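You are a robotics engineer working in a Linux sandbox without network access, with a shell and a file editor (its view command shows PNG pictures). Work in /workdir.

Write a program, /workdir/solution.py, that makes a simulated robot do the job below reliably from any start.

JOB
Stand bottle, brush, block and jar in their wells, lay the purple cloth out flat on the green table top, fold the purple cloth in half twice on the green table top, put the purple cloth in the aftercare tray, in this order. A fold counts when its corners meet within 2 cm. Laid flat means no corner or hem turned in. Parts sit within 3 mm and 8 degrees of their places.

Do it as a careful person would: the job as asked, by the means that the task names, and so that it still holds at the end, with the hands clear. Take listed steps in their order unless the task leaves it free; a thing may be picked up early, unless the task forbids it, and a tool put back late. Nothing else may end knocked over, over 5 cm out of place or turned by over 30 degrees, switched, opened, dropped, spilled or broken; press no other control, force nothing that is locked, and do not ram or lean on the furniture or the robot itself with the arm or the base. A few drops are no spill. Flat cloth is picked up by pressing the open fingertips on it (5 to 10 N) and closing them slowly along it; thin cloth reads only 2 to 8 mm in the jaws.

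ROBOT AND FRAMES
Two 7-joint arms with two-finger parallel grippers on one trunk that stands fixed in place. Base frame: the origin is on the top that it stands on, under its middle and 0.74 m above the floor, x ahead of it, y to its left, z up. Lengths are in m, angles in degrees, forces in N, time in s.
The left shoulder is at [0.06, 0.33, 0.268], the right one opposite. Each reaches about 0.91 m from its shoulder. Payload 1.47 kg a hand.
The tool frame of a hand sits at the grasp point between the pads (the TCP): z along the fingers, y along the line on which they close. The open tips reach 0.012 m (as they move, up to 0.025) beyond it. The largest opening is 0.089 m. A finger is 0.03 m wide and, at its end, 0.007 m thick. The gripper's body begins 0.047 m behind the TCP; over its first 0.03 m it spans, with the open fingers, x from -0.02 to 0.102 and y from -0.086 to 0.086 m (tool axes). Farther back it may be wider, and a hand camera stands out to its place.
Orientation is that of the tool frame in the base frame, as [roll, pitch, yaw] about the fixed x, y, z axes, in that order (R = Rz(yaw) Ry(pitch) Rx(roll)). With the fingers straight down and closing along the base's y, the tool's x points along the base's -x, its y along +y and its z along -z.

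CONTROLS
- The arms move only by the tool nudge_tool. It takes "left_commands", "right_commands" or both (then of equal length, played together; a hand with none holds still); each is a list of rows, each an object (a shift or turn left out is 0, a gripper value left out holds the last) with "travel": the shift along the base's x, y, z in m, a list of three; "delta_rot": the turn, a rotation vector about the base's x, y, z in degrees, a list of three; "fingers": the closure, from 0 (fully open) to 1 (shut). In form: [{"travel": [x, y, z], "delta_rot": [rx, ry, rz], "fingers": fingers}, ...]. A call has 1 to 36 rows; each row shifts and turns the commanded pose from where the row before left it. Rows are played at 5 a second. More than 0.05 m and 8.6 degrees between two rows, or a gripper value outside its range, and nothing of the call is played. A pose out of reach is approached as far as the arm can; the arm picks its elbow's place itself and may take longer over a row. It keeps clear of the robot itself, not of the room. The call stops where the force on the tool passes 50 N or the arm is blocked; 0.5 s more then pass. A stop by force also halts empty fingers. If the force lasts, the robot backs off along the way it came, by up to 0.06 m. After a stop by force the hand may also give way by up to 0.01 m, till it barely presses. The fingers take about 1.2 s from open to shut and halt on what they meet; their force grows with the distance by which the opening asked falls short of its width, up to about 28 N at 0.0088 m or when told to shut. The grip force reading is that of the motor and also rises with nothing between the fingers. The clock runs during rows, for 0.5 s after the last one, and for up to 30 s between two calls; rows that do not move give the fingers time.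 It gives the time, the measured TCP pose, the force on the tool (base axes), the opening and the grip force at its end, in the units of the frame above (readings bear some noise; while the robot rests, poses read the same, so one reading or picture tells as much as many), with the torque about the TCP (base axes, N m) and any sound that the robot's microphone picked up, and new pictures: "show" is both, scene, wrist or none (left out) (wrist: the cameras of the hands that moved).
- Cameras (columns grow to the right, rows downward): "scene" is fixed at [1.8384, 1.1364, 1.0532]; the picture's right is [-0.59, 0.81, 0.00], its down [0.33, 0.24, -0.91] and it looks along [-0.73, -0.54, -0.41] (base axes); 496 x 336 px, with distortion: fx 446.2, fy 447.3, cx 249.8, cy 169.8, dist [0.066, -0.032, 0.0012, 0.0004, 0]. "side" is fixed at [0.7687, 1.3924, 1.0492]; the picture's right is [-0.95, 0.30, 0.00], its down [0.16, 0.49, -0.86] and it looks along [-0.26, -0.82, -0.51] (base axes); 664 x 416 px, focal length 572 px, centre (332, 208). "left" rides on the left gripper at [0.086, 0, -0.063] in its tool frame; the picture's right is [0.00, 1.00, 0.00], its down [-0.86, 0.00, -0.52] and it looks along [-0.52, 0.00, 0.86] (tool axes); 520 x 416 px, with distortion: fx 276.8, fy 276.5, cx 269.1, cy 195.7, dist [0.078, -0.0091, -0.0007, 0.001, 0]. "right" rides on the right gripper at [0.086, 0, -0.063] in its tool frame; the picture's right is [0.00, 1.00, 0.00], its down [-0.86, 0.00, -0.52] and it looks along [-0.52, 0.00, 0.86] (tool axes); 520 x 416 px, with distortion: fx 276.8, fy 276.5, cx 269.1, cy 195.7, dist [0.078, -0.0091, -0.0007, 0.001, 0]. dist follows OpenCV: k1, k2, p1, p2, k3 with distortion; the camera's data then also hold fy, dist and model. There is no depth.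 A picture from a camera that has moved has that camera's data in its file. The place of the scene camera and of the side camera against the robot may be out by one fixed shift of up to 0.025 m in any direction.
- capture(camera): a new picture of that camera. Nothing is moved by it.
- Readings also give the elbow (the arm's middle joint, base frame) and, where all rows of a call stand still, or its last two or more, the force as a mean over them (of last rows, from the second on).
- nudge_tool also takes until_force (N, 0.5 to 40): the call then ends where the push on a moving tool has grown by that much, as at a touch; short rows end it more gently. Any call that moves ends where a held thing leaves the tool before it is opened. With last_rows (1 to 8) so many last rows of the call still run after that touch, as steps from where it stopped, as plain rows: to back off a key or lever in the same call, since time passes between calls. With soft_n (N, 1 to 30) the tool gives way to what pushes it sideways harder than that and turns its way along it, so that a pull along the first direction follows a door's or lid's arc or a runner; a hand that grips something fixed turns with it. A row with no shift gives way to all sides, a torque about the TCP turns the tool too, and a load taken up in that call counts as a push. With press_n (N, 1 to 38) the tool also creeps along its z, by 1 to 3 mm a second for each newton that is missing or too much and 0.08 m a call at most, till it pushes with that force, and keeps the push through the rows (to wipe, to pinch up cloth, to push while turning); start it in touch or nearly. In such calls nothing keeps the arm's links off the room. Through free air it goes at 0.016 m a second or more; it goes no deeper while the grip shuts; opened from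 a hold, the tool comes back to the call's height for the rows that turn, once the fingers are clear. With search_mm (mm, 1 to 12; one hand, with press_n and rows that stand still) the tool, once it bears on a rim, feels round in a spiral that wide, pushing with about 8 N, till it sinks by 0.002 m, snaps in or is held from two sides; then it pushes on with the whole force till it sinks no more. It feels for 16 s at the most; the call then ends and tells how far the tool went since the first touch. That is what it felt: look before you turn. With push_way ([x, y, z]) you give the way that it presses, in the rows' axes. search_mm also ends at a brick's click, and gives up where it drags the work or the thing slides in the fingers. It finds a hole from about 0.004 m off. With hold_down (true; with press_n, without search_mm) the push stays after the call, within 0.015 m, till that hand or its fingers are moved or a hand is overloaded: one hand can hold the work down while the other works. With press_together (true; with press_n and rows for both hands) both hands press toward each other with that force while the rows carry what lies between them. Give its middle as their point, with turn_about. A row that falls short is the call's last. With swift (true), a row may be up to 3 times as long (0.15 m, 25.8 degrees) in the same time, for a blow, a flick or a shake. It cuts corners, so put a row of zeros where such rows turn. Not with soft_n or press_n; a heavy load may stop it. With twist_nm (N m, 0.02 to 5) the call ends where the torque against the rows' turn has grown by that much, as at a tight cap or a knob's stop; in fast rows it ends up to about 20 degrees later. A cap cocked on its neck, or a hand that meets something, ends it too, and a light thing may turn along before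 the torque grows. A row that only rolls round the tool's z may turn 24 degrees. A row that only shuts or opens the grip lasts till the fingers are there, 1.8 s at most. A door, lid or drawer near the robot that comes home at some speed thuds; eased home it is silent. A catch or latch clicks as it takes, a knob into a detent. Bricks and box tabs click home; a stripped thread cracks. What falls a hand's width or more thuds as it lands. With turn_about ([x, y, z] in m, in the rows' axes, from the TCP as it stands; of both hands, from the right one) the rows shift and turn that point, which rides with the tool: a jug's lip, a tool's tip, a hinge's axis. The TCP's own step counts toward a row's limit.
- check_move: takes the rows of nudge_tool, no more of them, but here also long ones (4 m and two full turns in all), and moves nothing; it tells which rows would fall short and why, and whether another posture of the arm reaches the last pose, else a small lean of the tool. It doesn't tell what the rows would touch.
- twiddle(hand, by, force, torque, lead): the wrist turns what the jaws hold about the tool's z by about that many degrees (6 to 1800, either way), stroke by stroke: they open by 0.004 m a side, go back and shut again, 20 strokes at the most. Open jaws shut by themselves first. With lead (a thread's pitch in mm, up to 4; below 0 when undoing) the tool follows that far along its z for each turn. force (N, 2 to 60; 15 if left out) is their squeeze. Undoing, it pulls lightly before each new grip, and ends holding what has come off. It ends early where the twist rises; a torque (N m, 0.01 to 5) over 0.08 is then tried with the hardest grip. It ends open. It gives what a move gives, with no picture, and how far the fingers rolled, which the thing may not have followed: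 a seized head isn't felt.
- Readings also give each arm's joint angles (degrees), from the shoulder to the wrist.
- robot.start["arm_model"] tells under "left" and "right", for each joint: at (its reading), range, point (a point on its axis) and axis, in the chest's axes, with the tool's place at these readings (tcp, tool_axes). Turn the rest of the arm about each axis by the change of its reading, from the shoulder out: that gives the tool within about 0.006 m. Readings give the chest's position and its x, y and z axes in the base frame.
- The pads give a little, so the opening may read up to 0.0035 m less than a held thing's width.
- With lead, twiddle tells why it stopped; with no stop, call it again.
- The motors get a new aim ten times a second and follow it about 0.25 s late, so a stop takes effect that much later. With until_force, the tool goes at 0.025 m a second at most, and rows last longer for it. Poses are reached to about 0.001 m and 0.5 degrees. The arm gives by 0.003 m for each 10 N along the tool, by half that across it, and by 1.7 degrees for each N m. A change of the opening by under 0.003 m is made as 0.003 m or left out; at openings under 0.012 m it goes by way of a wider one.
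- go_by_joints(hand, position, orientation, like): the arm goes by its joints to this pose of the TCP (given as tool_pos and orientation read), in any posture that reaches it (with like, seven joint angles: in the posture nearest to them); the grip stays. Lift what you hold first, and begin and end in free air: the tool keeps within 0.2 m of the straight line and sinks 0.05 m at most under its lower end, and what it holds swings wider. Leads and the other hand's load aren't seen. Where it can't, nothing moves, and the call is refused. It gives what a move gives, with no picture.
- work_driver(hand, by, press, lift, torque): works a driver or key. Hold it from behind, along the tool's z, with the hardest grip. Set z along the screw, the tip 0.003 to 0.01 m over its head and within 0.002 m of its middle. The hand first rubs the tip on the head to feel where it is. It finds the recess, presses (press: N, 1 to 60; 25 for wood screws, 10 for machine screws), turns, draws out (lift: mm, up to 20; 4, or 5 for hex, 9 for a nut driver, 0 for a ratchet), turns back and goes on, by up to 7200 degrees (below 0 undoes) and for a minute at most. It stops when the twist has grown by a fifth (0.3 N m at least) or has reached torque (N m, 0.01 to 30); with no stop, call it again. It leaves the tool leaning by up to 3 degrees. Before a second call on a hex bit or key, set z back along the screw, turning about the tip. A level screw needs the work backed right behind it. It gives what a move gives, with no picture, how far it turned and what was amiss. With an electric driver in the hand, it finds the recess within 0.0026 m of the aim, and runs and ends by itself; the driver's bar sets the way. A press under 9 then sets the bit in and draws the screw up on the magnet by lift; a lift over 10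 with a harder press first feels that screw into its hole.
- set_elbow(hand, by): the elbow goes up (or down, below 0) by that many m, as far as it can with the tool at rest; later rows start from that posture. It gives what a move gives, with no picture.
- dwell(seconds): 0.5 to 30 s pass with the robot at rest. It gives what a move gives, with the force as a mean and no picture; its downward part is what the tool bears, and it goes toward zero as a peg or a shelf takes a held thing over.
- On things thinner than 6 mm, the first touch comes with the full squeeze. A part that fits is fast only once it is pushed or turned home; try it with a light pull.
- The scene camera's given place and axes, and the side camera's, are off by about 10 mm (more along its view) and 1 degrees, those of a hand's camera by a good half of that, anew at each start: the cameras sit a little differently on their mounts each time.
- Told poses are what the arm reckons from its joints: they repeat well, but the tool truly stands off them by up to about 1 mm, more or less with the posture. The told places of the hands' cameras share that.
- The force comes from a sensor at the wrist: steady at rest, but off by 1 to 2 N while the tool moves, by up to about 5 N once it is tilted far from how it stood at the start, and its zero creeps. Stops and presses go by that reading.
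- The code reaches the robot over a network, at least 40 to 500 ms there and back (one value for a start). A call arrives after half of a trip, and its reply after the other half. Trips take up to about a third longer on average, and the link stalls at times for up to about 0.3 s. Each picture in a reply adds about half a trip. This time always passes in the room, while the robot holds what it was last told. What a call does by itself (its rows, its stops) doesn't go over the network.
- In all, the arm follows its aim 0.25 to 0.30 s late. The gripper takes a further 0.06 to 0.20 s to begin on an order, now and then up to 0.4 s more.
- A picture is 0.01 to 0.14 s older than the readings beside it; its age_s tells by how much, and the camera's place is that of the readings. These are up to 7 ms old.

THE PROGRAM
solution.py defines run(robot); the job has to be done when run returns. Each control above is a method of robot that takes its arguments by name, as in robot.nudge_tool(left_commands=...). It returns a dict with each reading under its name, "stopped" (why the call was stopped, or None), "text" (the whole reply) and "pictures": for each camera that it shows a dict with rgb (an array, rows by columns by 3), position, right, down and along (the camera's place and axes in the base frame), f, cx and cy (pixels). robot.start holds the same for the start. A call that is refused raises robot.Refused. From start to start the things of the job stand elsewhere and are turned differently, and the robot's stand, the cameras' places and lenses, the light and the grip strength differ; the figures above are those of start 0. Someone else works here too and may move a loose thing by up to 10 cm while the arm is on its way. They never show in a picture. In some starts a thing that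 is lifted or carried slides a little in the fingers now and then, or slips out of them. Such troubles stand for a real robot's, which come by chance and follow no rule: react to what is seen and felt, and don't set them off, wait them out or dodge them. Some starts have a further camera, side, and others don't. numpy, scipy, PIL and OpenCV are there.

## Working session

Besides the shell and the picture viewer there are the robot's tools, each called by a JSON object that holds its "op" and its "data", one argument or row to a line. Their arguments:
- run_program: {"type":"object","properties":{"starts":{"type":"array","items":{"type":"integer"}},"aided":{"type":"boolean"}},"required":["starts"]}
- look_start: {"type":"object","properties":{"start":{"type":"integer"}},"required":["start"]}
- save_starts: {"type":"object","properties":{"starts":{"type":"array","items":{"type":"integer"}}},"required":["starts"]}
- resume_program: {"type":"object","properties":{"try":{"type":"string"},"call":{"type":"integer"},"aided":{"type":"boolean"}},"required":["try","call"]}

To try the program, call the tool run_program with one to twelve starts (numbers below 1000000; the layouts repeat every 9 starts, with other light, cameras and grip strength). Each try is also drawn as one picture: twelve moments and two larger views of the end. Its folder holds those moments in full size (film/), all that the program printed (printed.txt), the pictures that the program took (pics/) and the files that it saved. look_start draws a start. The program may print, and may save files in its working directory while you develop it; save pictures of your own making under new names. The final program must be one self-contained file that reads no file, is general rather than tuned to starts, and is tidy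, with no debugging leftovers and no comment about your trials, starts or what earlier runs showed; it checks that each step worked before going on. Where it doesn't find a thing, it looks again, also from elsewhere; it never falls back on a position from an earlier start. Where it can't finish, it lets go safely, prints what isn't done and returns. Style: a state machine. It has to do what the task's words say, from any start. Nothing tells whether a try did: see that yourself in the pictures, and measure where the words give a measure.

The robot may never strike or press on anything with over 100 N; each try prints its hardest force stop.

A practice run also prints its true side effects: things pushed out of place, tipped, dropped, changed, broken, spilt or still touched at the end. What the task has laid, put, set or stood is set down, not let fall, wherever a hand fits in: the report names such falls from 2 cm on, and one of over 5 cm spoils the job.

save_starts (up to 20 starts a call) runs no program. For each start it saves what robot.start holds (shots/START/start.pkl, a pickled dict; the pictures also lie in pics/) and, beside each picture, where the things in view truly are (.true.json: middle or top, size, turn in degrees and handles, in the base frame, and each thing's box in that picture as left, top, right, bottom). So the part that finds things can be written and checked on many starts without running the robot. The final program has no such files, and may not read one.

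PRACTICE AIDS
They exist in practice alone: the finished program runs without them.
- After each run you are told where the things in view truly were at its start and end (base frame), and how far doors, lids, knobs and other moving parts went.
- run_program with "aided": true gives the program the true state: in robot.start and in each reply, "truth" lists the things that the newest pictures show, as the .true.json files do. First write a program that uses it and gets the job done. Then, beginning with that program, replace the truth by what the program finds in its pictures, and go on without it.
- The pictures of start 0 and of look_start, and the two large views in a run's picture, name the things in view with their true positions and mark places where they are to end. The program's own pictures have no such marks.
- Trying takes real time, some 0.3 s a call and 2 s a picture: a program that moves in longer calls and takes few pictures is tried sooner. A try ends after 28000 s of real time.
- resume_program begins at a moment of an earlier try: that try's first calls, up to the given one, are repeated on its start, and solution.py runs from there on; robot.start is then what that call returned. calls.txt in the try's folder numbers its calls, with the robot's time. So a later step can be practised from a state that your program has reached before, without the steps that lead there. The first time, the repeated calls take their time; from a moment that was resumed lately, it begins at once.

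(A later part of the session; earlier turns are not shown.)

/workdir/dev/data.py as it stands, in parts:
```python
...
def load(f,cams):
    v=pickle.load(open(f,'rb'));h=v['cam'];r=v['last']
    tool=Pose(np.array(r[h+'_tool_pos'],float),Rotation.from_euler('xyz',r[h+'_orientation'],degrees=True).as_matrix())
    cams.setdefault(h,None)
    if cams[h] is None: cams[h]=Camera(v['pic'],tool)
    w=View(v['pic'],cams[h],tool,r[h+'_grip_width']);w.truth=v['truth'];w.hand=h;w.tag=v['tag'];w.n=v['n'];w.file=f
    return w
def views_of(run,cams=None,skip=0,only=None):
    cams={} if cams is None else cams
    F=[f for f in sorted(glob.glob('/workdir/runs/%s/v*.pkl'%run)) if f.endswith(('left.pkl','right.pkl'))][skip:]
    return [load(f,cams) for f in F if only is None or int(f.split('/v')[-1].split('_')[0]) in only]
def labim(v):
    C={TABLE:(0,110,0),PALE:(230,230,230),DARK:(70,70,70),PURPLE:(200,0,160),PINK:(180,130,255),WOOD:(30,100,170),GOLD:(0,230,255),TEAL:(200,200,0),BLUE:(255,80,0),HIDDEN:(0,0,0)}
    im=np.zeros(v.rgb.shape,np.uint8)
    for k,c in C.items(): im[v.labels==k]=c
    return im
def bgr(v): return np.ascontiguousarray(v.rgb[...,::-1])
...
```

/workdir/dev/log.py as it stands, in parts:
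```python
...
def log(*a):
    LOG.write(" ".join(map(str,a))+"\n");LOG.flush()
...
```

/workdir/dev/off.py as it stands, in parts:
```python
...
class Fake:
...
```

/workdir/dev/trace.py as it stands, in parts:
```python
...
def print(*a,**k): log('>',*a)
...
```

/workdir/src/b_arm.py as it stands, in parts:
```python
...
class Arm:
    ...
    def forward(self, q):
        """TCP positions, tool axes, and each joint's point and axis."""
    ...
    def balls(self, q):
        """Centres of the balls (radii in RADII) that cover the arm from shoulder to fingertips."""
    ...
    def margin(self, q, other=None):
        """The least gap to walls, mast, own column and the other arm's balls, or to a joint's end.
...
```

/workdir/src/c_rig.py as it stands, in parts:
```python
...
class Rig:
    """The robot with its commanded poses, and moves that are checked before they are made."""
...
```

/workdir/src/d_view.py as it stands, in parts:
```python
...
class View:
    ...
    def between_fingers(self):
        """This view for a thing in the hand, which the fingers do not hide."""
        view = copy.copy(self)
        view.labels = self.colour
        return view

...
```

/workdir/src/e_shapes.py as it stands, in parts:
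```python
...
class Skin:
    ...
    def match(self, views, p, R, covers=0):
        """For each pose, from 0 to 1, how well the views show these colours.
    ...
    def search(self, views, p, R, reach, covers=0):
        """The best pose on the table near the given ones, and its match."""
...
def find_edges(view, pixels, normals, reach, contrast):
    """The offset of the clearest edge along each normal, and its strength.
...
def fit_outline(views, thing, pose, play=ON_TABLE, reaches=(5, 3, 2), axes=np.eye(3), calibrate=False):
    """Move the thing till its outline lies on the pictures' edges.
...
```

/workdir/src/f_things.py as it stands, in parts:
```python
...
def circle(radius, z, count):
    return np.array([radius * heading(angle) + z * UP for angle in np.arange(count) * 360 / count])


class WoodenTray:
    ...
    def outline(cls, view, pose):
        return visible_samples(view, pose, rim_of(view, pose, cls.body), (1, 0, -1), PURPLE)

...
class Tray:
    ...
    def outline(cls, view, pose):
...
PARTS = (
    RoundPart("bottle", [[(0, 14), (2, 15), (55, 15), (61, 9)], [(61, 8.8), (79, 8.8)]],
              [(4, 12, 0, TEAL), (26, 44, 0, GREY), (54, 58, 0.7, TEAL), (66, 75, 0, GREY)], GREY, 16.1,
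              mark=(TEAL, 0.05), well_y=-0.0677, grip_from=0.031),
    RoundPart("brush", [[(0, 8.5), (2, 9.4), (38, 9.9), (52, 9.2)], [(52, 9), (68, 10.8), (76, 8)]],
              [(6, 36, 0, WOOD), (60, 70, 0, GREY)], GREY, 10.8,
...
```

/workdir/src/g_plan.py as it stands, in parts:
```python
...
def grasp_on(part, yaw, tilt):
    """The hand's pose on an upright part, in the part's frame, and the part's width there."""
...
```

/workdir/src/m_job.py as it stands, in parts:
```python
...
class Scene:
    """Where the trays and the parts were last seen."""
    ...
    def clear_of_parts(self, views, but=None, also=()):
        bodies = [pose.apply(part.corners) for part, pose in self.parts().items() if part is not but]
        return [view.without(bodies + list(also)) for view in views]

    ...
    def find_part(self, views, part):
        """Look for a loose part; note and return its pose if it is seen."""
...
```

```bash
cd /workdir && cat dev/j.sh dev/log.py dev/trace.py dev/truth.py dev/g.sh dev/data.py dev/sub.py; ls dev; ls runs | tail -12
```

```text
#!/bin/bash
cd /workdir; echo "PAR=dict($1)" > tmp/par.py; shift; python3 dev/build.py tmp/par.py dev/log.py dev/truth.py dev/trace.py "$@"; python3 -c "import ast;ast.parse(open('solution.py').read())"
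import pickle,time,sys
LOG=open('log.txt','w')
def log(*a):
    LOG.write(" ".join(map(str,a))+"\n");LOG.flush()
class Logged:
    def __init__(s,robot):
        s._r=robot;s.start=dict(robot.start);s.Refused=robot.Refused;s.truth=robot.start.get('truth');s.n=0;s.last=robot.start;s.tag=''
        if 'arm_model' not in s.start:
            s.start['arm_model']=pickle.load(open('/workdir/shots/0/start.pkl','rb'))['arm_model']
    def __getattr__(s,name):
        def call(**k):
            s.n+=1
            try: r=getattr(s._r,name)(**k)
            except s.Refused as e:
                log('  REFUSED',name,e); raise
            s.truth=r.get('truth') or s.truth
            if 'time_s' in r: s.last=r
            if name=='capture':
                pickle.dump(dict(pic=r['pictures'][k['camera']],cam=k['camera'],truth=s.truth,last={a:b for a,b in s.last.items() if a not in('pictures','text')},tag=s.tag,n=s.n),open('v%03d_%s.pkl'%(s.n,k['camera']),'wb'))
                log('  #%d capture'%s.n,k['camera'],s.tag)
            elif name=='check_move': log('  check',r['text'][:300])
            else:
                hs=[k['hand']] if 'hand' in k else [h for h in HANDS if h+'_commands' in k]
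                o={a:b for a,b in k.items() if a not in('left_commands','right_commands','position','orientation','hand','like')}
                log('  #%d %.0fs %s'%(s.n,r['time_s'],name[:5]),o or '',*['%s p%s F%s w%.4f q%s'%(h[0],r[h+'_tool_pos'],r[h+'_force'],r[h+'_grip_width'],[round(x) for x in r[h+'_joint angles']]) for h in hs],('STOP '+r['stopped'].split(';')[0]) if r['stopped'] else '',r['text'].split('time_s')[0].strip() if not r['stopped'] else '',*[l for l in r['text'].split('\n') if 'sound' in l or 'heard' in l])
            return r
        return call
# dev wrapper: logs states, prints and calls into log.txt
import builtins,traceback
np.set_printoptions(precision=4,suppress=True,linewidth=200)
def print(*a,**k): log('>',*a)
_step=Job.step
def step(self,state):
    self.rig.robot.tag=state.name;t=time.process_time()
    log('STATE',state.name,self.rig.reading.get('time_s'),'n',self.rig.robot.n)
    if state.name in PAR.get('stop',()): return State.DONE
    r=_step(self,state)
    if time.process_time()-t>3: log('  cpu %.1f'%(time.process_time()-t))
    return r
Job.step=step
def run(robot):
    try: Job(Logged(robot)).run()
    except Exception: log(traceback.format_exc())
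NAMES={'bottle':'chain wash bottle','brush':'chain brush','block':'buffing block','jar':'polish jar'}
def tr_get(truth,name):
    for t in truth:
        if t['name']==name and 'centre' in t: return t
def tr_pose(truth,name):
    t=tr_get(truth,NAMES.get(name,name))
    if t is None: return None
    return Pose(np.array([*t['centre'][:2],t['foot_top_z'][0]]),turn(UP,t['yaw']-90))
#!/bin/bash
# g.sh RUN grep [width]
cd /workdir; for r in runs/$1_*; do echo "== $r"; grep -E "$2" $r/log.txt | sed 's/ q\[[^]]*\]//g' | cut -c1-${3:-150}; done
exec(open('/workdir/dev/off.py').read())
sys.path.insert(0,'/workdir/dev')
from mont import mont
def load(f,cams):
    v=pickle.load(open(f,'rb'));h=v['cam'];r=v['last']
    tool=Pose(np.array(r[h+'_tool_pos'],float),Rotation.from_euler('xyz',r[h+'_orientation'],degrees=True).as_matrix())
    cams.setdefault(h,None)
    if cams[h] is None: cams[h]=Camera(v['pic'],tool)
    w=View(v['pic'],cams[h],tool,r[h+'_grip_width']);w.truth=v['truth'];w.hand=h;w.tag=v['tag'];w.n=v['n'];w.file=f
    return w
def views_of(run,cams=None,skip=0,only=None):
    cams={} if cams is None else cams
    F=[f for f in sorted(glob.glob('/workdir/runs/%s/v*.pkl'%run)) if f.endswith(('left.pkl','right.pkl'))][skip:]
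    return [load(f,cams) for f in F if only is None or int(f.split('/v')[-1].split('_')[0]) in only]
def labim(v):
    C={TABLE:(0,110,0),PALE:(230,230,230),DARK:(70,70,70),PURPLE:(200,0,160),PINK:(180,130,255),WOOD:(30,100,170),GOLD:(0,230,255),TEAL:(200,200,0),BLUE:(255,80,0),HIDDEN:(0,0,0)}
    im=np.zeros(v.rgb.shape,np.uint8)
    for k,c in C.items(): im[v.labels==k]=c
    return im
def bgr(v): return np.ascontiguousarray(v.rgb[...,::-1])
def draw(v,thing,pose,im=None,col=(0,0,255),S=1):
    if im is None: im=cv2.resize(bgr(v),None,fx=S,fy=S,interpolation=cv2.INTER_CUBIC)
    for pts,px,n,c in thing.outline(v,pose):
        for p in px: cv2.circle(im,tuple(((p+0.5)*S-0.5).round().astype(int)),0 if S<3 else 1,col,-1)
    return im
def perr(pose,truth,per=360): return np.r_[(pose.p-truth.p)[:2]*1000,wrap(bearing(pose.R[:,0])-bearing(truth.R[:,0]),per)].round(1)
def sub(p,*pairs):
    p='/workdir/src/'+p;s=open(p).read()
    for a,b in pairs:
        assert s.count(a)==1,(p,s.count(a),a)
        s=s.replace(a,b)
    open(p,'w').write(s)
def between(p,a,b,new):
    p='/workdir/src/'+p;s=open(p).read();i=s.index(a);j=len(s) if b is None else s.index(b,i)
    open(p,'w').write(s[:i]+new+s[j:])
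b.sh
base0.py
build.py
cam0.py
clothlib.py
data.py
evalp.py
g.sh
geo.py
j.sh
kin0.py
last.sh
log.py
mont.py
multi.sh
off.py
sheet.py
sub.py
t_c1.py
t_c2.py
t_c3.py
t_c4.py
t_c5.py
t_c6.py
t_c7.py
t_e1.py
t_e2.py
t_f1.py
t_f2.py
t_f3.py
t_f4.py
t_f5.py
t_f6.py
t_g1.py
t_g2.py
t_p1.py
t_parts.py
t_s1.py
trace.py
truth.py
zoom.py
050_start10
050_start11
050_start12
051_start10
052_start11
052_start12
052_start13
052_start14
052_start15
052_start16
052_start17
052_start18
```

```bash
cd /workdir && for s in 12 14 15 16; do echo == $s; grep -n -B3 -m2 "blocked" runs/052_start$s/log.txt | cut -c1-330; done
```

```text
== 12
38-> sits jar 0.61 0.07 [ 0.0003 -0.0003 -0.0128]
39-  cpu 4.4
40-STATE REACH_PART 59.2 n 23
41:  #24 71s go_by  r p[0.4596, -0.2441, 0.3356] F[-0.5, -0.7, -1.4] w0.0888 q[75, -31, -34, 129, 125, -48, 87] STOP stopped (right hand): the arm was blocked 
42:> REACH_PART: stopped (right hand): the arm was blocked; the commanded pose is now the measured one
== 14
193-> sits jar 0.96 0.91 [ 0.0007  0.0002 -0.0019]
194-  cpu 3.3
195-STATE REACH_PART 270.1 n 122
196:  #123 278s go_by  r p[0.3485, -0.2479, 0.225] F[-0.8, 0.3, -0.5] w0.0890 q[48, -29, -28, 140, -12, 76, 111] STOP stopped (right hand): the arm was blocked (forearm on something outside) 
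197:> REACH_PART: stopped (right hand): the arm was blocked (forearm on something outside); the commanded pose is now the measured one
== 15
160-> sits bottle 0.93 0.89 [0.0013 0.0024 0.0011]
161-STATE FIND_PARTS 269.4 n 99
162-  #100 272s nudge  r p[0.2813, -0.4587, 0.1705] F[0.3, -0.1, 0.2] w0.0389 q[73, 89, -124, 155, 58, 102, -143]  
163:  #101 276s go_by  r p[0.3709, -0.2713, 0.236] F[0.2, -0.2, 0.1] w0.0389 q[42, -30, -27, 140, -13, 73, -59] STOP stopped (right hand): the arm was blocked (forearm on something outside) 
164:> FIND_PARTS: stopped (right hand): the arm was blocked (forearm on something outside); the commanded pose is now the measured one
== 16
38-> sits jar 0.79 0.09 [ 0.0003 -0.0004 -0.019 ]
39-  cpu 4.4
40-STATE REACH_PART 66.2 n 23
41:  #24 76s go_by  r p[0.325, -0.2551, 0.2108] F[-0.4, 0.1, 0.5] w0.0889 q[47, -30, -28, 143, -10, 78, 109] STOP stopped (right hand): the arm was blocked (forearm on something outside) 
42:> REACH_PART: stopped (right hand): the arm was blocked (forearm on something outside); the commanded pose is now the measured one
```

```bash
cd /workdir && for s in 11 13 17; do echo == $s; grep -n -B2 -m1 "REFUSED" runs/052_start$s/log.txt | cut -c1-400; done; python3 -c "
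import pickle
s=pickle.load(open('shots/0/start.pkl','rb'))
import pprint;pprint.pprint(s['arm_model'],width=200)"; cat dev/off.py
```

```text
== 11
111-> sits jar 0.5 0.09 [ 0.0007 -0.0008 -0.0033]
112-STATE REACH_PART 169.4 n 71
113:  REFUSED go_by_joints it found no way there; nothing moved
== 13
102-> sits jar 0.4 0.09 [-0.0006 -0.0027 -0.004 ]
103-STATE REACH_PART 163.8 n 66
104:  REFUSED go_by_joints it found no way there; nothing moved
== 17
113-> sits jar 0.38 0.06 [-0.001  -0.0008  0.0023]
114-STATE REACH_PART 201.5 n 72
115:  REFUSED go_by_joints it found no way there; nothing moved
{'left': {'at': [37.45, -6.7, 4.46, 112.13, 0.66, 74.43, -138.26],
          'axis': [[0.0, 0.0, -1.0], [0.6081, 0.7939, 0.0], [0.0926, -0.0709, -0.9932], [0.6675, 0.7445, 0.0091], [-0.7193, 0.6416, 0.2665], [0.6653, 0.7466, -0.002], [-0.0002, 0.0028, 1.0]],
          'point': [[0.06, 0.33, 0.0], [0.06, 0.33, 0.0], [0.0329, 0.3508, 0.291], [0.0717, 0.3159, 0.2971], [0.3329, 0.0819, 0.2806], [0.3329, 0.0819, 0.2806], [0.3897, 0.0311, 0.1837]],
          'range': [[-175.0, 175.0], [-116.0, 118.0], [-175.0, 175.0], [-3.0, 181.0], [-175.0, 175.0], [-95.0, 178.0], [-175.0, 175.0]],
          'slides': [False, False, False, False, False, False, False],
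          'tcp': [0.3897, 0.0306, 0.0339],
          'tool_axes': [[-1.0, -0.0007, -0.0002], [-0.0007, 1.0, -0.0028], [0.0002, -0.0028, -1.0]]},
 'right': {'at': [-60.89, -30.92, 36.03, 126.3, 17.86, 80.01, 147.88],
           'axis': [[0.0, 0.0, 1.0], [0.8737, 0.4864, 0.0], [-0.2499, 0.4489, 0.8579], [0.4611, 0.8343, -0.3022], [0.8342, -0.5237, -0.173], [0.5317, 0.847, -0.0002], [0.0004, -0.0005, -1.0]],
           'point': [[0.06, -0.33, 0.0], [0.06, -0.33, 0.0], [-0.0132, -0.1985, 0.2514], [0.0315, -0.2153, 0.2732], [0.3406, -0.3813, 0.2866], [0.3406, -0.3813, 0.2866], [0.405, -0.4217, 0.1897]],
           'range': [[-175.0, 175.0], [-116.0, 118.0], [-175.0, 175.0], [-3.0, 181.0], [-175.0, 175.0], [-95.0, 178.0], [-175.0, 175.0]],
           'slides': [False, False, False, False, False, False, False],
           'tcp': [0.4051, -0.4218, 0.0399],
           'tool_axes': [[-1.0, 0.0, -0.0004], [0.0, 1.0, -0.0005], [0.0004, -0.0005, -1.0]]}}
import sys,glob,pickle,time
exec(''.join(open(f).read() for f in sorted(glob.glob('/workdir/src/*.py'))))
exec(open('/workdir/dev/truth.py').read())
class Fake:
    Refused=Exception
    def __init__(s,n=0): s.start=pickle.load(open('/workdir/shots/%d/start.pkl'%n,'rb'))
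np.set_printoptions(precision=3,suppress=True,linewidth=170)
```

```bash
cd /workdir && cat > tmp/a.py <<'E'
exec(open('/workdir/dev/off.py').read())
rig=Rig(Fake(16));arm=rig.arms['right']
for q in ([47,-30,-28,143,-10,78,109],[42,-30,-27,140,-13,73,-59],[48,-29,-28,140,-12,76,111],[75,-31,-34,129,125,-48,87]):
    q=np.array([q],float);p,R,pts,ax=arm.forward(q)
    print('margin',arm.margin(q),'elbow',pts[0,3],'axis4',ax[0,3],'wrist',pts[0,4]);print((arm.balls(q)[0][:,1]-arm.RADII+0.53)[:12])
E
python3 tmp/a.py; grep -c blocked runs/052_start*/log.txt; grep -h "blocked" runs/052_start*/log.txt | grep go_by | sed 's/.*q\[/q[/' | cut -c1-120 | sort | uniq -c | sort -rn | head -20; ls runs/052_start16 | head -30; ls runs/052_start16/film
```

```text
margin [-0.012] elbow [ 0.006 -0.425  0.545] axis4 [-0.368  0.9    0.235] wrist [ 0.315 -0.278  0.467]
[ 0.13   0.076  0.029  0.025 -0.012  0.078  0.128  0.165  0.197  0.252  0.241  0.239]
margin [-0.008] elbow [-0.003 -0.419  0.545] axis4 [-0.304  0.925  0.227] wrist [ 0.322 -0.297  0.485]
[ 0.13   0.081  0.037  0.031 -0.008  0.076  0.119  0.151  0.178  0.233  0.217  0.216]
margin [-0.009] elbow [ 0.011 -0.422  0.547] axis4 [-0.381  0.896  0.228] wrist [ 0.322 -0.273  0.48 ]
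[ 0.13   0.077  0.031  0.028 -0.009  0.081  0.131  0.169  0.202  0.256  0.247  0.244]
margin [-0.018] elbow [ 0.059 -0.447  0.541] axis4 [-0.677  0.678  0.288] wrist [ 0.308 -0.199  0.543]
[ 0.13   0.057 -0.002  0.003 -0.018  0.074  0.155  0.218  0.276  0.264  0.22   0.227]
runs/052_start11/log.txt:0
runs/052_start12/log.txt:18
runs/052_start13/log.txt:0
runs/052_start14/log.txt:16
runs/052_start15/log.txt:6
runs/052_start16/log.txt:15
runs/052_start17/log.txt:0
runs/052_start18/log.txt:0
      1 q[76, -31, -35, 129, 122, -46, 84] STOP stopped (right hand): the arm was blocked (forearm on something outside) 
      1 q[75, -31, -34, 129, 125, -48, 87] STOP stopped (right hand): the arm was blocked 
      1 q[68, 66, -121, 157, 47, 128, -101] STOP stopped (right hand): the arm was blocked 
      1 q[54, -28, -36, 140, -11, 78, 112] STOP stopped (right hand): the arm was blocked (forearm on something outside) 
      1 q[52, -29, -33, 139, -8, 75, 107] STOP stopped (right hand): the arm was blocked (forearm on something outside) 
      1 q[51, -30, -29, 139, -18, 80, 106] STOP stopped (right hand): the arm was blocked (forearm on something outside) 
      1 q[50, -30, -32, 140, -18, 78, 98] STOP stopped (right hand): the arm was blocked (forearm on something outside) 
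      1 q[50, -28, -30, 142, -15, 78, 90] STOP stopped (right hand): the arm was blocked (forearm on something outside) 
      1 q[50, -27, -33, 144, 0, 76, 95] STOP stopped (right hand): the arm was blocked (forearm on something outside) 
      1 q[49, -28, -29, 141, -10, 77, 103] STOP stopped (right hand): the arm was blocked (forearm on something outside) 
      1 q[48, -29, -28, 140, -12, 76, 111] STOP stopped (right hand): the arm was blocked (forearm on something outside) 
      1 q[47, -30, -28, 143, -10, 78, 109] STOP stopped (right hand): the arm was blocked (forearm on something outside) 
      1 q[47, -29, -28, 142, -10, 78, 118] STOP stopped (right hand): the arm was blocked (forearm on something outside) 
      1 q[47, -29, -28, 141, -12, 76, 104] STOP stopped (right hand): the arm was blocked (forearm on something outside) 
      1 q[47, -29, -27, 140, -11, 75, 106] STOP stopped (right hand): the arm was blocked (forearm on something outside) 
      1 q[46, -28, -29, 142, -7, 77, 104] STOP stopped (right hand): the arm was blocked (forearm on something outside) 
      1 q[45, -29, -28, 142, -9, 77, 106] STOP stopped (right hand): the arm was blocked (forearm on something outside) 
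      1 q[42, -30, -27, 140, -13, 73, -59] STOP stopped (right hand): the arm was blocked (forearm on something outside) 
      1 q[26, -47, -12, 156, -7, 33, -34] STOP stopped (right hand): the arm was blocked (forearm on something outside) 
      1 q[2, -46, 43, 148, -48, 0, 109] STOP stopped (right hand): the arm was blocked 
calls.txt
film
film.png
log.txt
pics
printed.txt
solution.py
v002_left.pkl
v006_left.pkl
v008_right.pkl
v012_right.pkl
v014_right.pkl
v016_right.pkl
v020_right.pkl
v023_right.pkl
v028_right.pkl
v030_right.pkl
v034_right.pkl
v038_right.pkl
v041_right.pkl
v047_right.pkl
v052_right.pkl
v056_right.pkl
v059_right.pkl
v065_right.pkl
v070_right.pkl
v074_right.pkl
v077_right.pkl
v082_right.pkl
v087_right.pkl
00_0s.png
01_34s.png
02_65s.png
03_90s.png
04_116s.png
05_158s.png
06_199s.png
07_237s.png
08_285s.png
09_342s.png
10_429s.png
11_497s.png
```

View /workdir/start0/pics/000_scene.png

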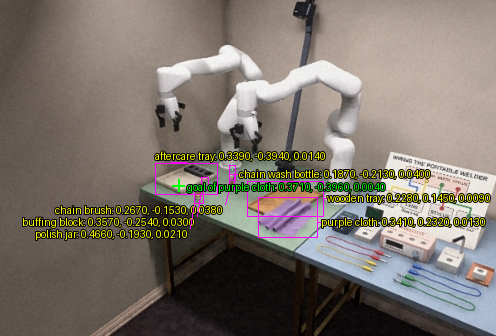

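```bash
cd /workdir && sed -n 20,30p runs/052_start16/calls.txt | cut -c1-300; grep -E "^STATE|go_by" runs/052_start18/log.txt | sed 's/F\[[^]]*\]//' | cut -c1-130
```

```text
20 57.5 s capture
21 64.9 s go_by_joints
22 66.2 s nudge_tool
23 66.5 s capture
24 76.1 s go_by_joints
25 79.5 s go_by_joints
26 84.5 s go_by_joints
27 85.8 s nudge_tool
28 86.1 s capture
29 90.2 s nudge_tool
30 90.6 s capture
STATE SURVEY 0.0 n 0
  #3 11s go_by  l p[0.3599, 0.2473, 0.25]  w0.0888 q[86, 54, -114, 122, -132, -88, -43]  
  #4 17s go_by  l p[0.2692, 0.2004, 0.2508]  w0.0888 q[80, -32, -19, 142, 149, -62, -103]  
  #9 30s go_by  r p[0.3598, -0.2473, 0.2505]  w0.0888 q[-62, -8, 71, 116, -171, -67, 6]  
  #10 34s go_by  r p[0.2699, -0.2691, 0.2506]  w0.0888 q[-49, -56, 30, 149, -143, -68, 143]  
STATE FIND_PARTS 35.3 n 12
STATE REACH_PART 42.9 n 16
  #17 64s go_by  r p[0.36, -0.2474, 0.2498]  w0.0888 q[-94, -54, 66, 122, -132, -88, 137]  
  #18 69s go_by  r p[0.1955, -0.212, 0.1702]  w0.0888 q[26, -30, 3, 154, 10, 85, 14]  
STATE GRIP_PART 70.7 n 20
STATE CARRY_PART 80.3 n 24
STATE SEAT_PART 86.5 n 26
STATE CHECK_PART 95.7 n 31
STATE REACH_PART 95.7 n 32
  #34 102s go_by  r p[0.3596, -0.2473, 0.2495]  w0.0375 q[-52, -57, 49, 140, 39, 87, -23]  
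  #35 106s go_by  r p[0.2662, -0.149, 0.1703]  w0.0375 q[19, 4, 37, 127, 164, -60, 139]  
STATE GRIP_PART 108.5 n 37
STATE CARRY_PART 117.3 n 41
STATE SEAT_PART 123.5 n 43
STATE CHECK_PART 151.8 n 49
STATE REACH_PART 151.8 n 50
  #52 158s go_by  r p[0.3605, -0.2473, 0.2496]  w0.0297 q[-34, -44, 39, 141, 26, 76, 80]  
  #53 162s go_by  r p[0.358, -0.2538, 0.1705]  w0.0297 q[-93, -51, 76, 131, -129, -74, 36]  
STATE GRIP_PART 164.3 n 55
STATE CARRY_PART 173.7 n 59
STATE SEAT_PART 179.1 n 61
STATE CHECK_PART 194.7 n 67
STATE FIND_PARTS 194.7 n 68
  #70 201s go_by  r p[0.3604, -0.2478, 0.2498]  w0.0380 q[-88, -42, 70, 120, -140, -80, 148]  
  #71 203s go_by  r p[0.2803, -0.2492, 0.27]  w0.0380 q[-49, -55, 33, 143, -143, -70, 148]  
STATE REACH_PART 209.6 n 75
  #76 214s go_by  r p[0.4668, -0.194, 0.1696]  w0.0888 q[-112, -55, 95, 100, -124, -80, 96]  
STATE GRIP_PART 216.2 n 78
STATE CARRY_PART 226.0 n 82
STATE SEAT_PART 232.0 n 84
STATE CHECK_PART 260.2 n 90
STATE FIND_PARTS 260.2 n 91
  #93 266s go_by  r p[0.3601, -0.2475, 0.2503]  w0.0497 q[-88, -42, 70, 120, -140, -80, 148]  
  #94 268s go_by  r p[0.2805, -0.2491, 0.2702]  w0.0497 q[-49, -55, 33, 143, -143, -70, 148]  
STATE FIND_CLOTH 273.9 n 98
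STATE FINISH 273.9 n 98
```

```bash
cd /workdir && grep -n -E "^  #(2[0-6]) " runs/052_start16/log.txt | cut -c1-200; grep -n -E "^  #(100|101) " runs/052_start15/log.txt | cut -c1-200; cat > tmp/a.py <<'E'
exec(open('/workdir/dev/off.py').read())
import re
rig=Rig(Fake(16));arm=rig.arms['right']
# blocked go_by calls followed by nothing: test linearity using the look pose goal as the probable target
L=[l for l in open('/workdir/runs/052_start15/log.txt') if re.match(r'  #(100|101) ',l)]
Q=[np.array(eval(re.search(r'q(\[[^]]*\])',l).group(1)),float) for l in L]
a,b=Q
d=b-a
for s in np.linspace(1,2.2,13):
    q=(a+s*d)[None];p,R=arm.forward(q)[:2];print(round(s,1),q[0].round(),p[0],R[0][:,2],arm.margin(q))
E
python3 tmp/a.py
```

```text
27:  #20 capture right FIND_PARTS
32:  #21 65s go_by  r p[0.2747, -0.3754, 0.2109] F[-0.3, 0.0, 0.4] w0.0889 q[66, 94, -139, 155, 56, 130, -152]  
33:  #22 66s nudge  r p[0.2743, -0.3748, 0.2105] F[-0.3, -0.1, 0.4] w0.0889 q[66, 95, -139, 155, 56, 130, -151]  
34:  #23 capture right FIND_PARTS
41:  #24 76s go_by  r p[0.325, -0.2551, 0.2108] F[-0.4, 0.1, 0.5] w0.0889 q[47, -30, -28, 143, -10, 78, 109] STOP stopped (right hand): the arm was blocked (forearm on something outside) 
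44:  #25 80s go_by  r p[0.3601, -0.2473, 0.2497] F[-0.1, -0.1, 0.2] w0.0889 q[-38, -46, 42, 141, 29, 78, 77]  
45:  #26 84s go_by  r p[0.2791, -0.2507, 0.2701] F[-0.1, -0.2, 0.3] w0.0889 q[-48, -55, 33, 144, -143, -70, 148]  
162:  #100 272s nudge  r p[0.2813, -0.4587, 0.1705] F[0.3, -0.1, 0.2] w0.0389 q[73, 89, -124, 155, 58, 102, -143]  
163:  #101 276s go_by  r p[0.3709, -0.2713, 0.236] F[0.2, -0.2, 0.1] w0.0389 q[42, -30, -27, 140, -13, 73, -59] STOP stopped (right hand): the arm was blocked (forearm on something outside) 
1.0 [ 42. -30. -27. 140. -13.  73. -59.] [ 0.369 -0.272  0.233] [-0.09  -0.018 -0.996] [-0.008]
1.1 [ 39. -42. -17. 138. -20.  70. -51.] [ 0.391 -0.263  0.325] [ 0.252 -0.026 -0.967] [-0.028]
1.2 [ 36. -54.  -8. 137. -27.  67. -42.] [ 0.383 -0.261  0.434] [ 0.584 -0.039 -0.811] [-0.04]
1.3 [ 33. -66.   2. 136. -34.  64. -34.] [ 0.338 -0.263  0.544] [ 0.844 -0.071 -0.532] [-0.043]
1.4 [ 30. -78.  12. 134. -41.  61. -25.] [ 0.252 -0.263  0.642] [ 0.978 -0.125 -0.165] [-0.079]
1.5 [ 26. -90.  22. 132. -48.  58. -17.] [ 0.133 -0.253  0.708] [ 0.955 -0.186  0.231] [-0.106]
1.6 [  23. -101.   31.  131.  -56.   56.   -9.] [-0.005 -0.225  0.731] [ 0.774 -0.232  0.59 ] [-0.142]
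1.7 [  20. -113.   41.  130.  -63.   53.   -0.] [-0.138 -0.173  0.705] [ 0.469 -0.232  0.852] [-0.155]
1.8 [  17. -125.   51.  128.  -70.   50.    8.] [-0.245 -0.097  0.632] [ 0.102 -0.165  0.981] [-0.142]
1.9 [  14. -137.   60.  126.  -77.   47.   17.] [-0.301 -0.004  0.527] [-0.251 -0.023  0.968] [-0.175]
2.0 [  11. -149.   70.  125.  -84.   44.   25.] [-0.294  0.096  0.407] [-0.518  0.183  0.835] [-0.148]
2.1 [   8. -161.   80.  124.  -91.   41.   33.] [-0.222  0.187  0.298] [-0.65   0.422  0.632] [-0.141]
2.2 [   5. -173.   89.  122.  -98.   38.   42.] [-0.094  0.254  0.22 ] [-0.629  0.656  0.417] [-0.162]
```

```bash
cd /workdir && grep -E "STATE|capture|^> (grip|held|tray|sits jar)|search" runs/052_start18/log.txt | tail -32 | cut -c1-170
```

```text
STATE CARRY_PART 173.7 n 59
STATE SEAT_PART 179.1 n 61
  #62 capture right SEAT_PART
> held 0.98 0.99 [0.     0.0005 0.0004] [0.0023 0.0067 1.    ]
> tray [-0.0004  0.0002 -0.    ] step [ 0.0005  0.0027 -0.0312]
  #65 190s nudge {'press_n': 6, 'search_mm': 4, 'push_way': [0, 0, -1]} r p[0.2466, -0.3755, 0.0587] F[0.0, -0.2, 1.1] w0.0299 q[-106, -39, 73, 162, -125, -47, 12] STOP s
STATE CHECK_PART 194.7 n 67
  #68 capture right CHECK_PART
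STATE FIND_PARTS 194.7 n 68
  #73 capture right FIND_PARTS
  #75 capture right FIND_PARTS
> sits jar 0.31 0.07 [-0.0025 -0.002   0.0022]
STATE REACH_PART 209.6 n 75
  #78 capture right REACH_PART
STATE GRIP_PART 216.2 n 78
  #82 capture right GRIP_PART
> grip 0.6 [-0.0006  0.     -0.    ]
STATE CARRY_PART 226.0 n 82
STATE SEAT_PART 232.0 n 84
  #85 capture right SEAT_PART
> held 0.53 0.88 [-0.001  -0.0015 -0.0019] [0.0068 0.0165 0.9998]
> tray [-0.0001  0.0005  0.    ] step [ 0.0014  0.0015 -0.0306]
  #88 256s nudge {'press_n': 6, 'search_mm': 4, 'push_way': [0, 0, -1]} r p[0.2504, -0.3247, 0.0555] F[0.8, -1.4, 4.0] w0.0407 q[-90, -35, 72, 162, -127, -44, 59]  
STATE CHECK_PART 260.2 n 90
  #91 capture right CHECK_PART
> sits jar 0.96 0.85 [ 0.0006 -0.0007 -0.0005]
STATE FIND_PARTS 260.2 n 91
  #96 capture right FIND_PARTS
  #98 capture right FIND_PARTS
> sits jar 1.0 0.86 [ 0.0004 -0.0014 -0.0017]
STATE FIND_CLOTH 273.9 n 98
STATE FINISH 273.9 n 98
```

```bash
cd /workdir && cat dev/mont.py; cat > tmp/a.py <<'E'
exec(open('/workdir/dev/data.py').read())
V=views_of('052_start18',only=(8,68,78,82,85,91))
ims=[bgr(v) for v in V[1:]]+[labim(V[-2])]
cv2.imwrite('/workdir/tmp/o.png',np.vstack([np.hstack(ims[:3]),np.hstack(ims[3:])]))
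E
python3 tmp/a.py
```

```text
import sys,cv2,numpy as np
def mont(ims,cols,out,scale=1):
    h=max(i.shape[0] for i in ims);w=max(i.shape[1] for i in ims)
    ims=[cv2.copyMakeBorder(i,0,h-i.shape[0],0,w-i.shape[1],0) for i in ims]
    while len(ims)%cols: ims.append(np.zeros_like(ims[0]))
    m=np.vstack([np.hstack(ims[i:i+cols]) for i in range(0,len(ims),cols)])
    if scale!=1: m=cv2.resize(m,None,fx=scale,fy=scale,interpolation=cv2.INTER_AREA if scale<1 else cv2.INTER_CUBIC)
    cv2.imwrite(out,m)
if __name__=='__main__':
    ims=[]
    for f in sys.argv[4:]:
        i=cv2.imread(f); cv2.putText(i,'/'.join(f.split('/')[1::2])[:-4],(4,14),0,0.45,(0,0,255),1); ims.append(i)
    mont(ims,int(sys.argv[2]),sys.argv[1],float(sys.argv[3]))
```

View /workdir/tmp/o.png

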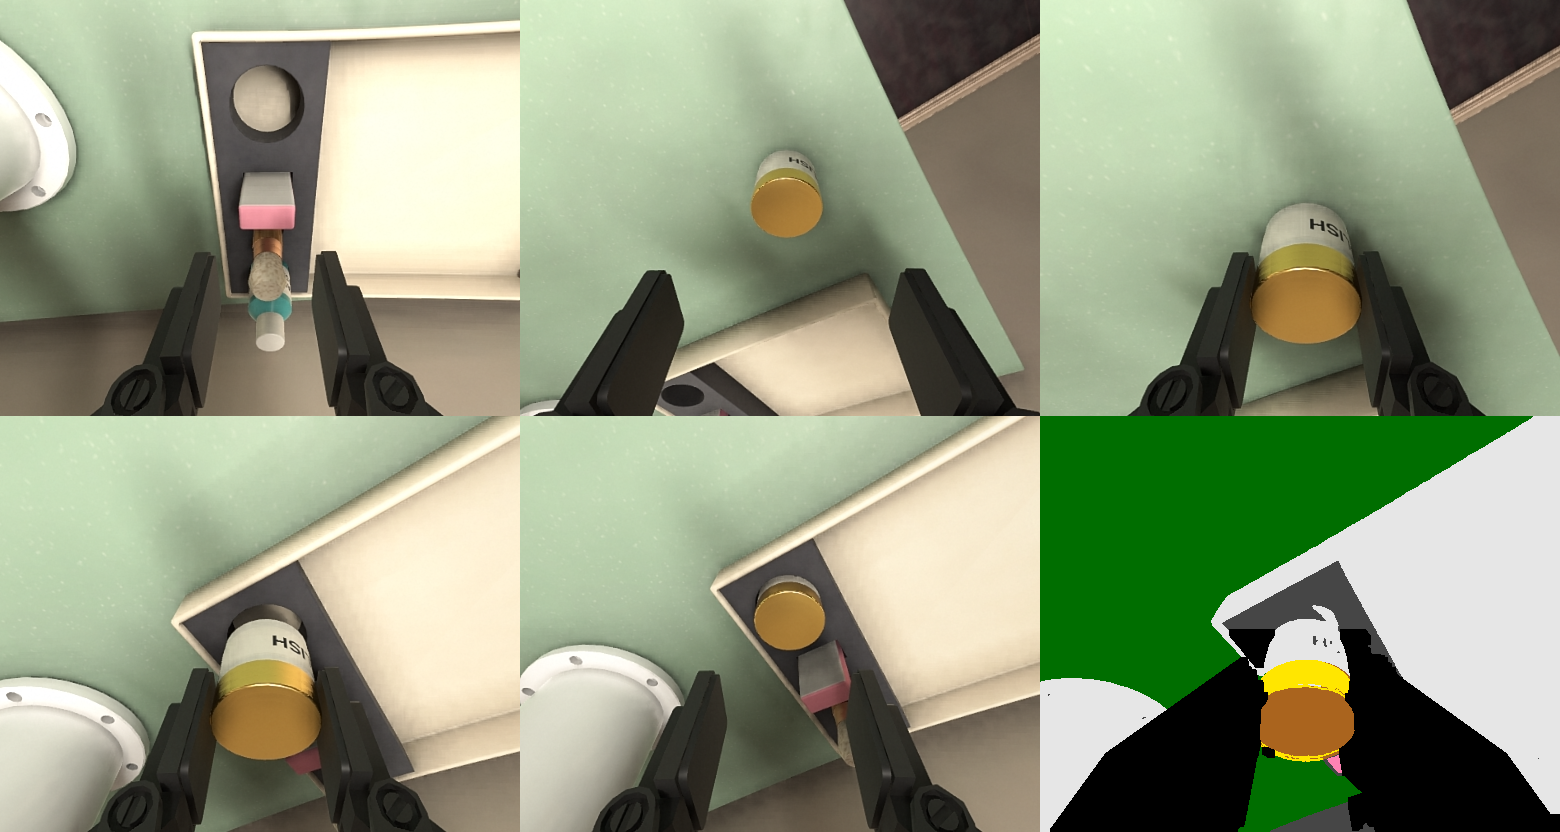

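```bash
cd /workdir && cat >> dev/data.py <<'E'
def calibrated(run,only=None,hand='right'):
    cams={}
    V=views_of(run,cams,only=only and set(only)|set(range(0,14)))
    S=[v for v in V if v.hand==hand and v.tag=='SURVEY'][:2]
    thing=Tray if hand=='right' else WoodenTray
    pose,m=thing.search(S);fit=fit_outline(S,thing,pose,reaches=(24,16,10,6,4,3,2),calibrate=True)
    return {v.n:v for v in V},fit
def draw_borne(v,thing,pose,im,S=2,reach=3):
    for pts,px,n,c in thing.outline(v,pose):
        off,st=find_edges(v,px,n,reach,c)
        for p,o,s in zip(px,off,st):
            col=(0,200,0) if abs(o)<1.2 and s>0.025 else (0,0,255) if s>0.025 else (255,0,0)
            cv2.circle(im,tuple(((p+0.5)*S-0.5).round().astype(int)),1,col,-1)
    return im
def big(v,S=2): return cv2.resize(bgr(v),None,fx=S,fy=S,interpolation=cv2.INTER_CUBIC)
E
cat > tmp/a.py <<'E'
exec(open('/workdir/dev/data.py').read())
V,fit=calibrated('052_start18',(68,82,85,91))
sc=Scene();sc.tray=fit.pose;sc.seated=set(PARTS[:3]);ims=[]
for n in (68,85):
    vs=sc.clear_of_parts([V[n]])
    f=fit_outline(vs,Tray,sc.tray,reaches=(10,6,3,2));print(n,f.support,f.count,f.pose.p-sc.tray.p);sc.tray=f.pose
    ims.append(draw_borne(vs[0],Tray,f.pose,big(V[n])))
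jar=PARTS[3]
v=V[82].between_fingers();g=grasp_on(jar,0,0)[0]
sc.find_part([V[78]] if 78 in V else [V[12],V[8]],jar)
f=fit_outline([v],jar,sc.loose[jar],reaches=(10,6,3,2));print(f.support,f.pose.p-sc.loose[jar].p)
im=draw_borne(v,jar,f.pose,big(v,4),4)[700:1500,700:1500]
cv2.imwrite('/workdir/tmp/o.png',np.hstack([ims[0][:800],ims[1][:800,200:900],im[:,80:650]]))
E
python3 tmp/a.py
```

```text
68 0.8170347003154574 317 [-0.001 -0.     0.   ]
85 0.5878787878787879 165 [0. 0. 0.]
0.0 [0. 0. 0.]
```

View /workdir/tmp/o.png

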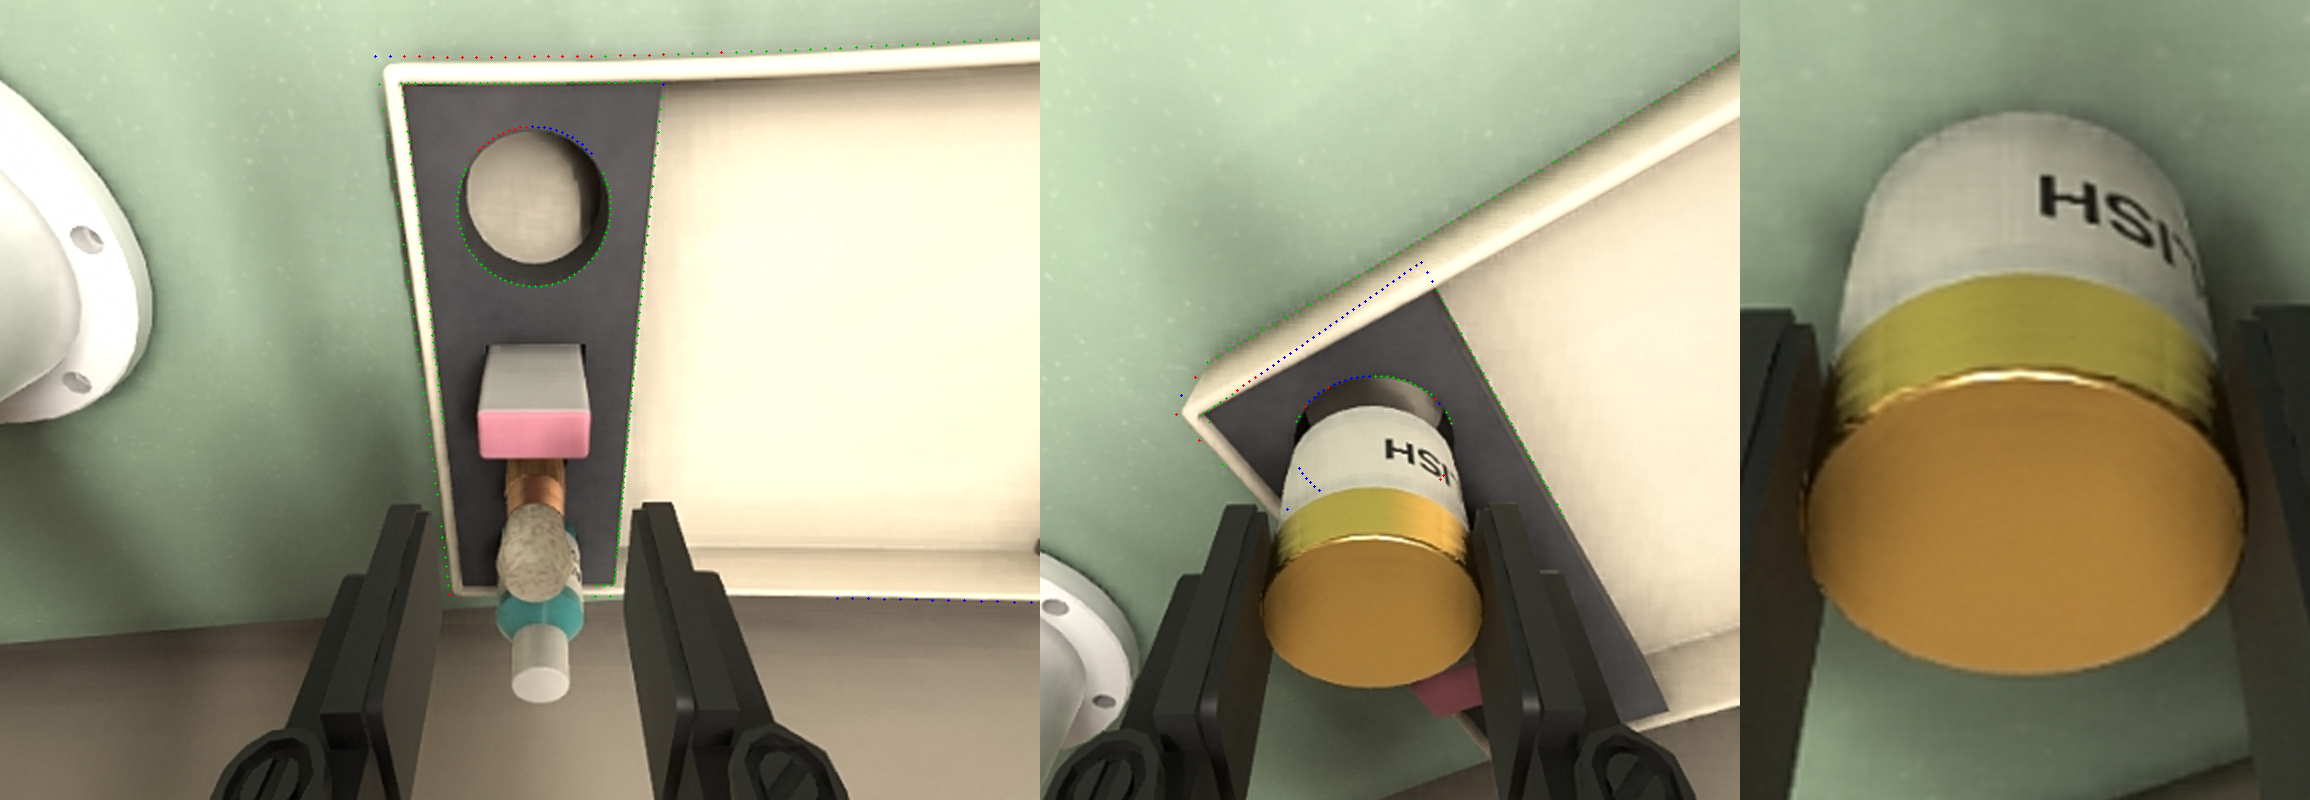

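```bash
cd /workdir && python3 - <<'E'
import json,glob,collections
D=collections.defaultdict(list)
for s in range(9):
    seen=set()
    for f in glob.glob(f'shots/{s}/pics/*.true.json'):
        d=json.load(open(f));d=d if isinstance(d,list) else d.get('things',d)
        for t in d:
            if t['name'] not in seen and 'centre' in t: seen.add(t['name']);D[t['name']].append((t['centre'][:2],t.get('size'),t.get('foot_top_z')))
for k,v in D.items(): print(k,len(v),'x',min(a[0][0] for a in v),max(a[0][0] for a in v),'y',min(a[0][1] for a in v),max(a[0][1] for a in v),v[0][1:])
E
```

```text
aftercare tray 9 x 0.288 0.379 y -0.402 -0.376 ([0.192, 0.256, 0.028], [0.0, 0.028])
chain wash bottle 9 x 0.164 0.359 y -0.257 -0.109 ([0.03, 0.03, 0.079], [0.0, 0.079])
chain brush 9 x 0.2 0.313 y -0.221 -0.127 ([0.022, 0.022, 0.076], [0.0, 0.076])
buffing block 9 x 0.321 0.415 y -0.254 -0.112 ([0.016, 0.03, 0.06], [0.0, 0.06])
polish jar 9 x 0.416 0.493 y -0.286 -0.112 ([0.041, 0.041, 0.042], [0.0, 0.042])
purple cloth 9 x 0.341 0.341 y 0.23 0.238 (None, None)
wooden tray 9 x 0.228 0.338 y 0.115 0.222 ([0.2, 0.33, 0.018], [0.0, 0.018])
```

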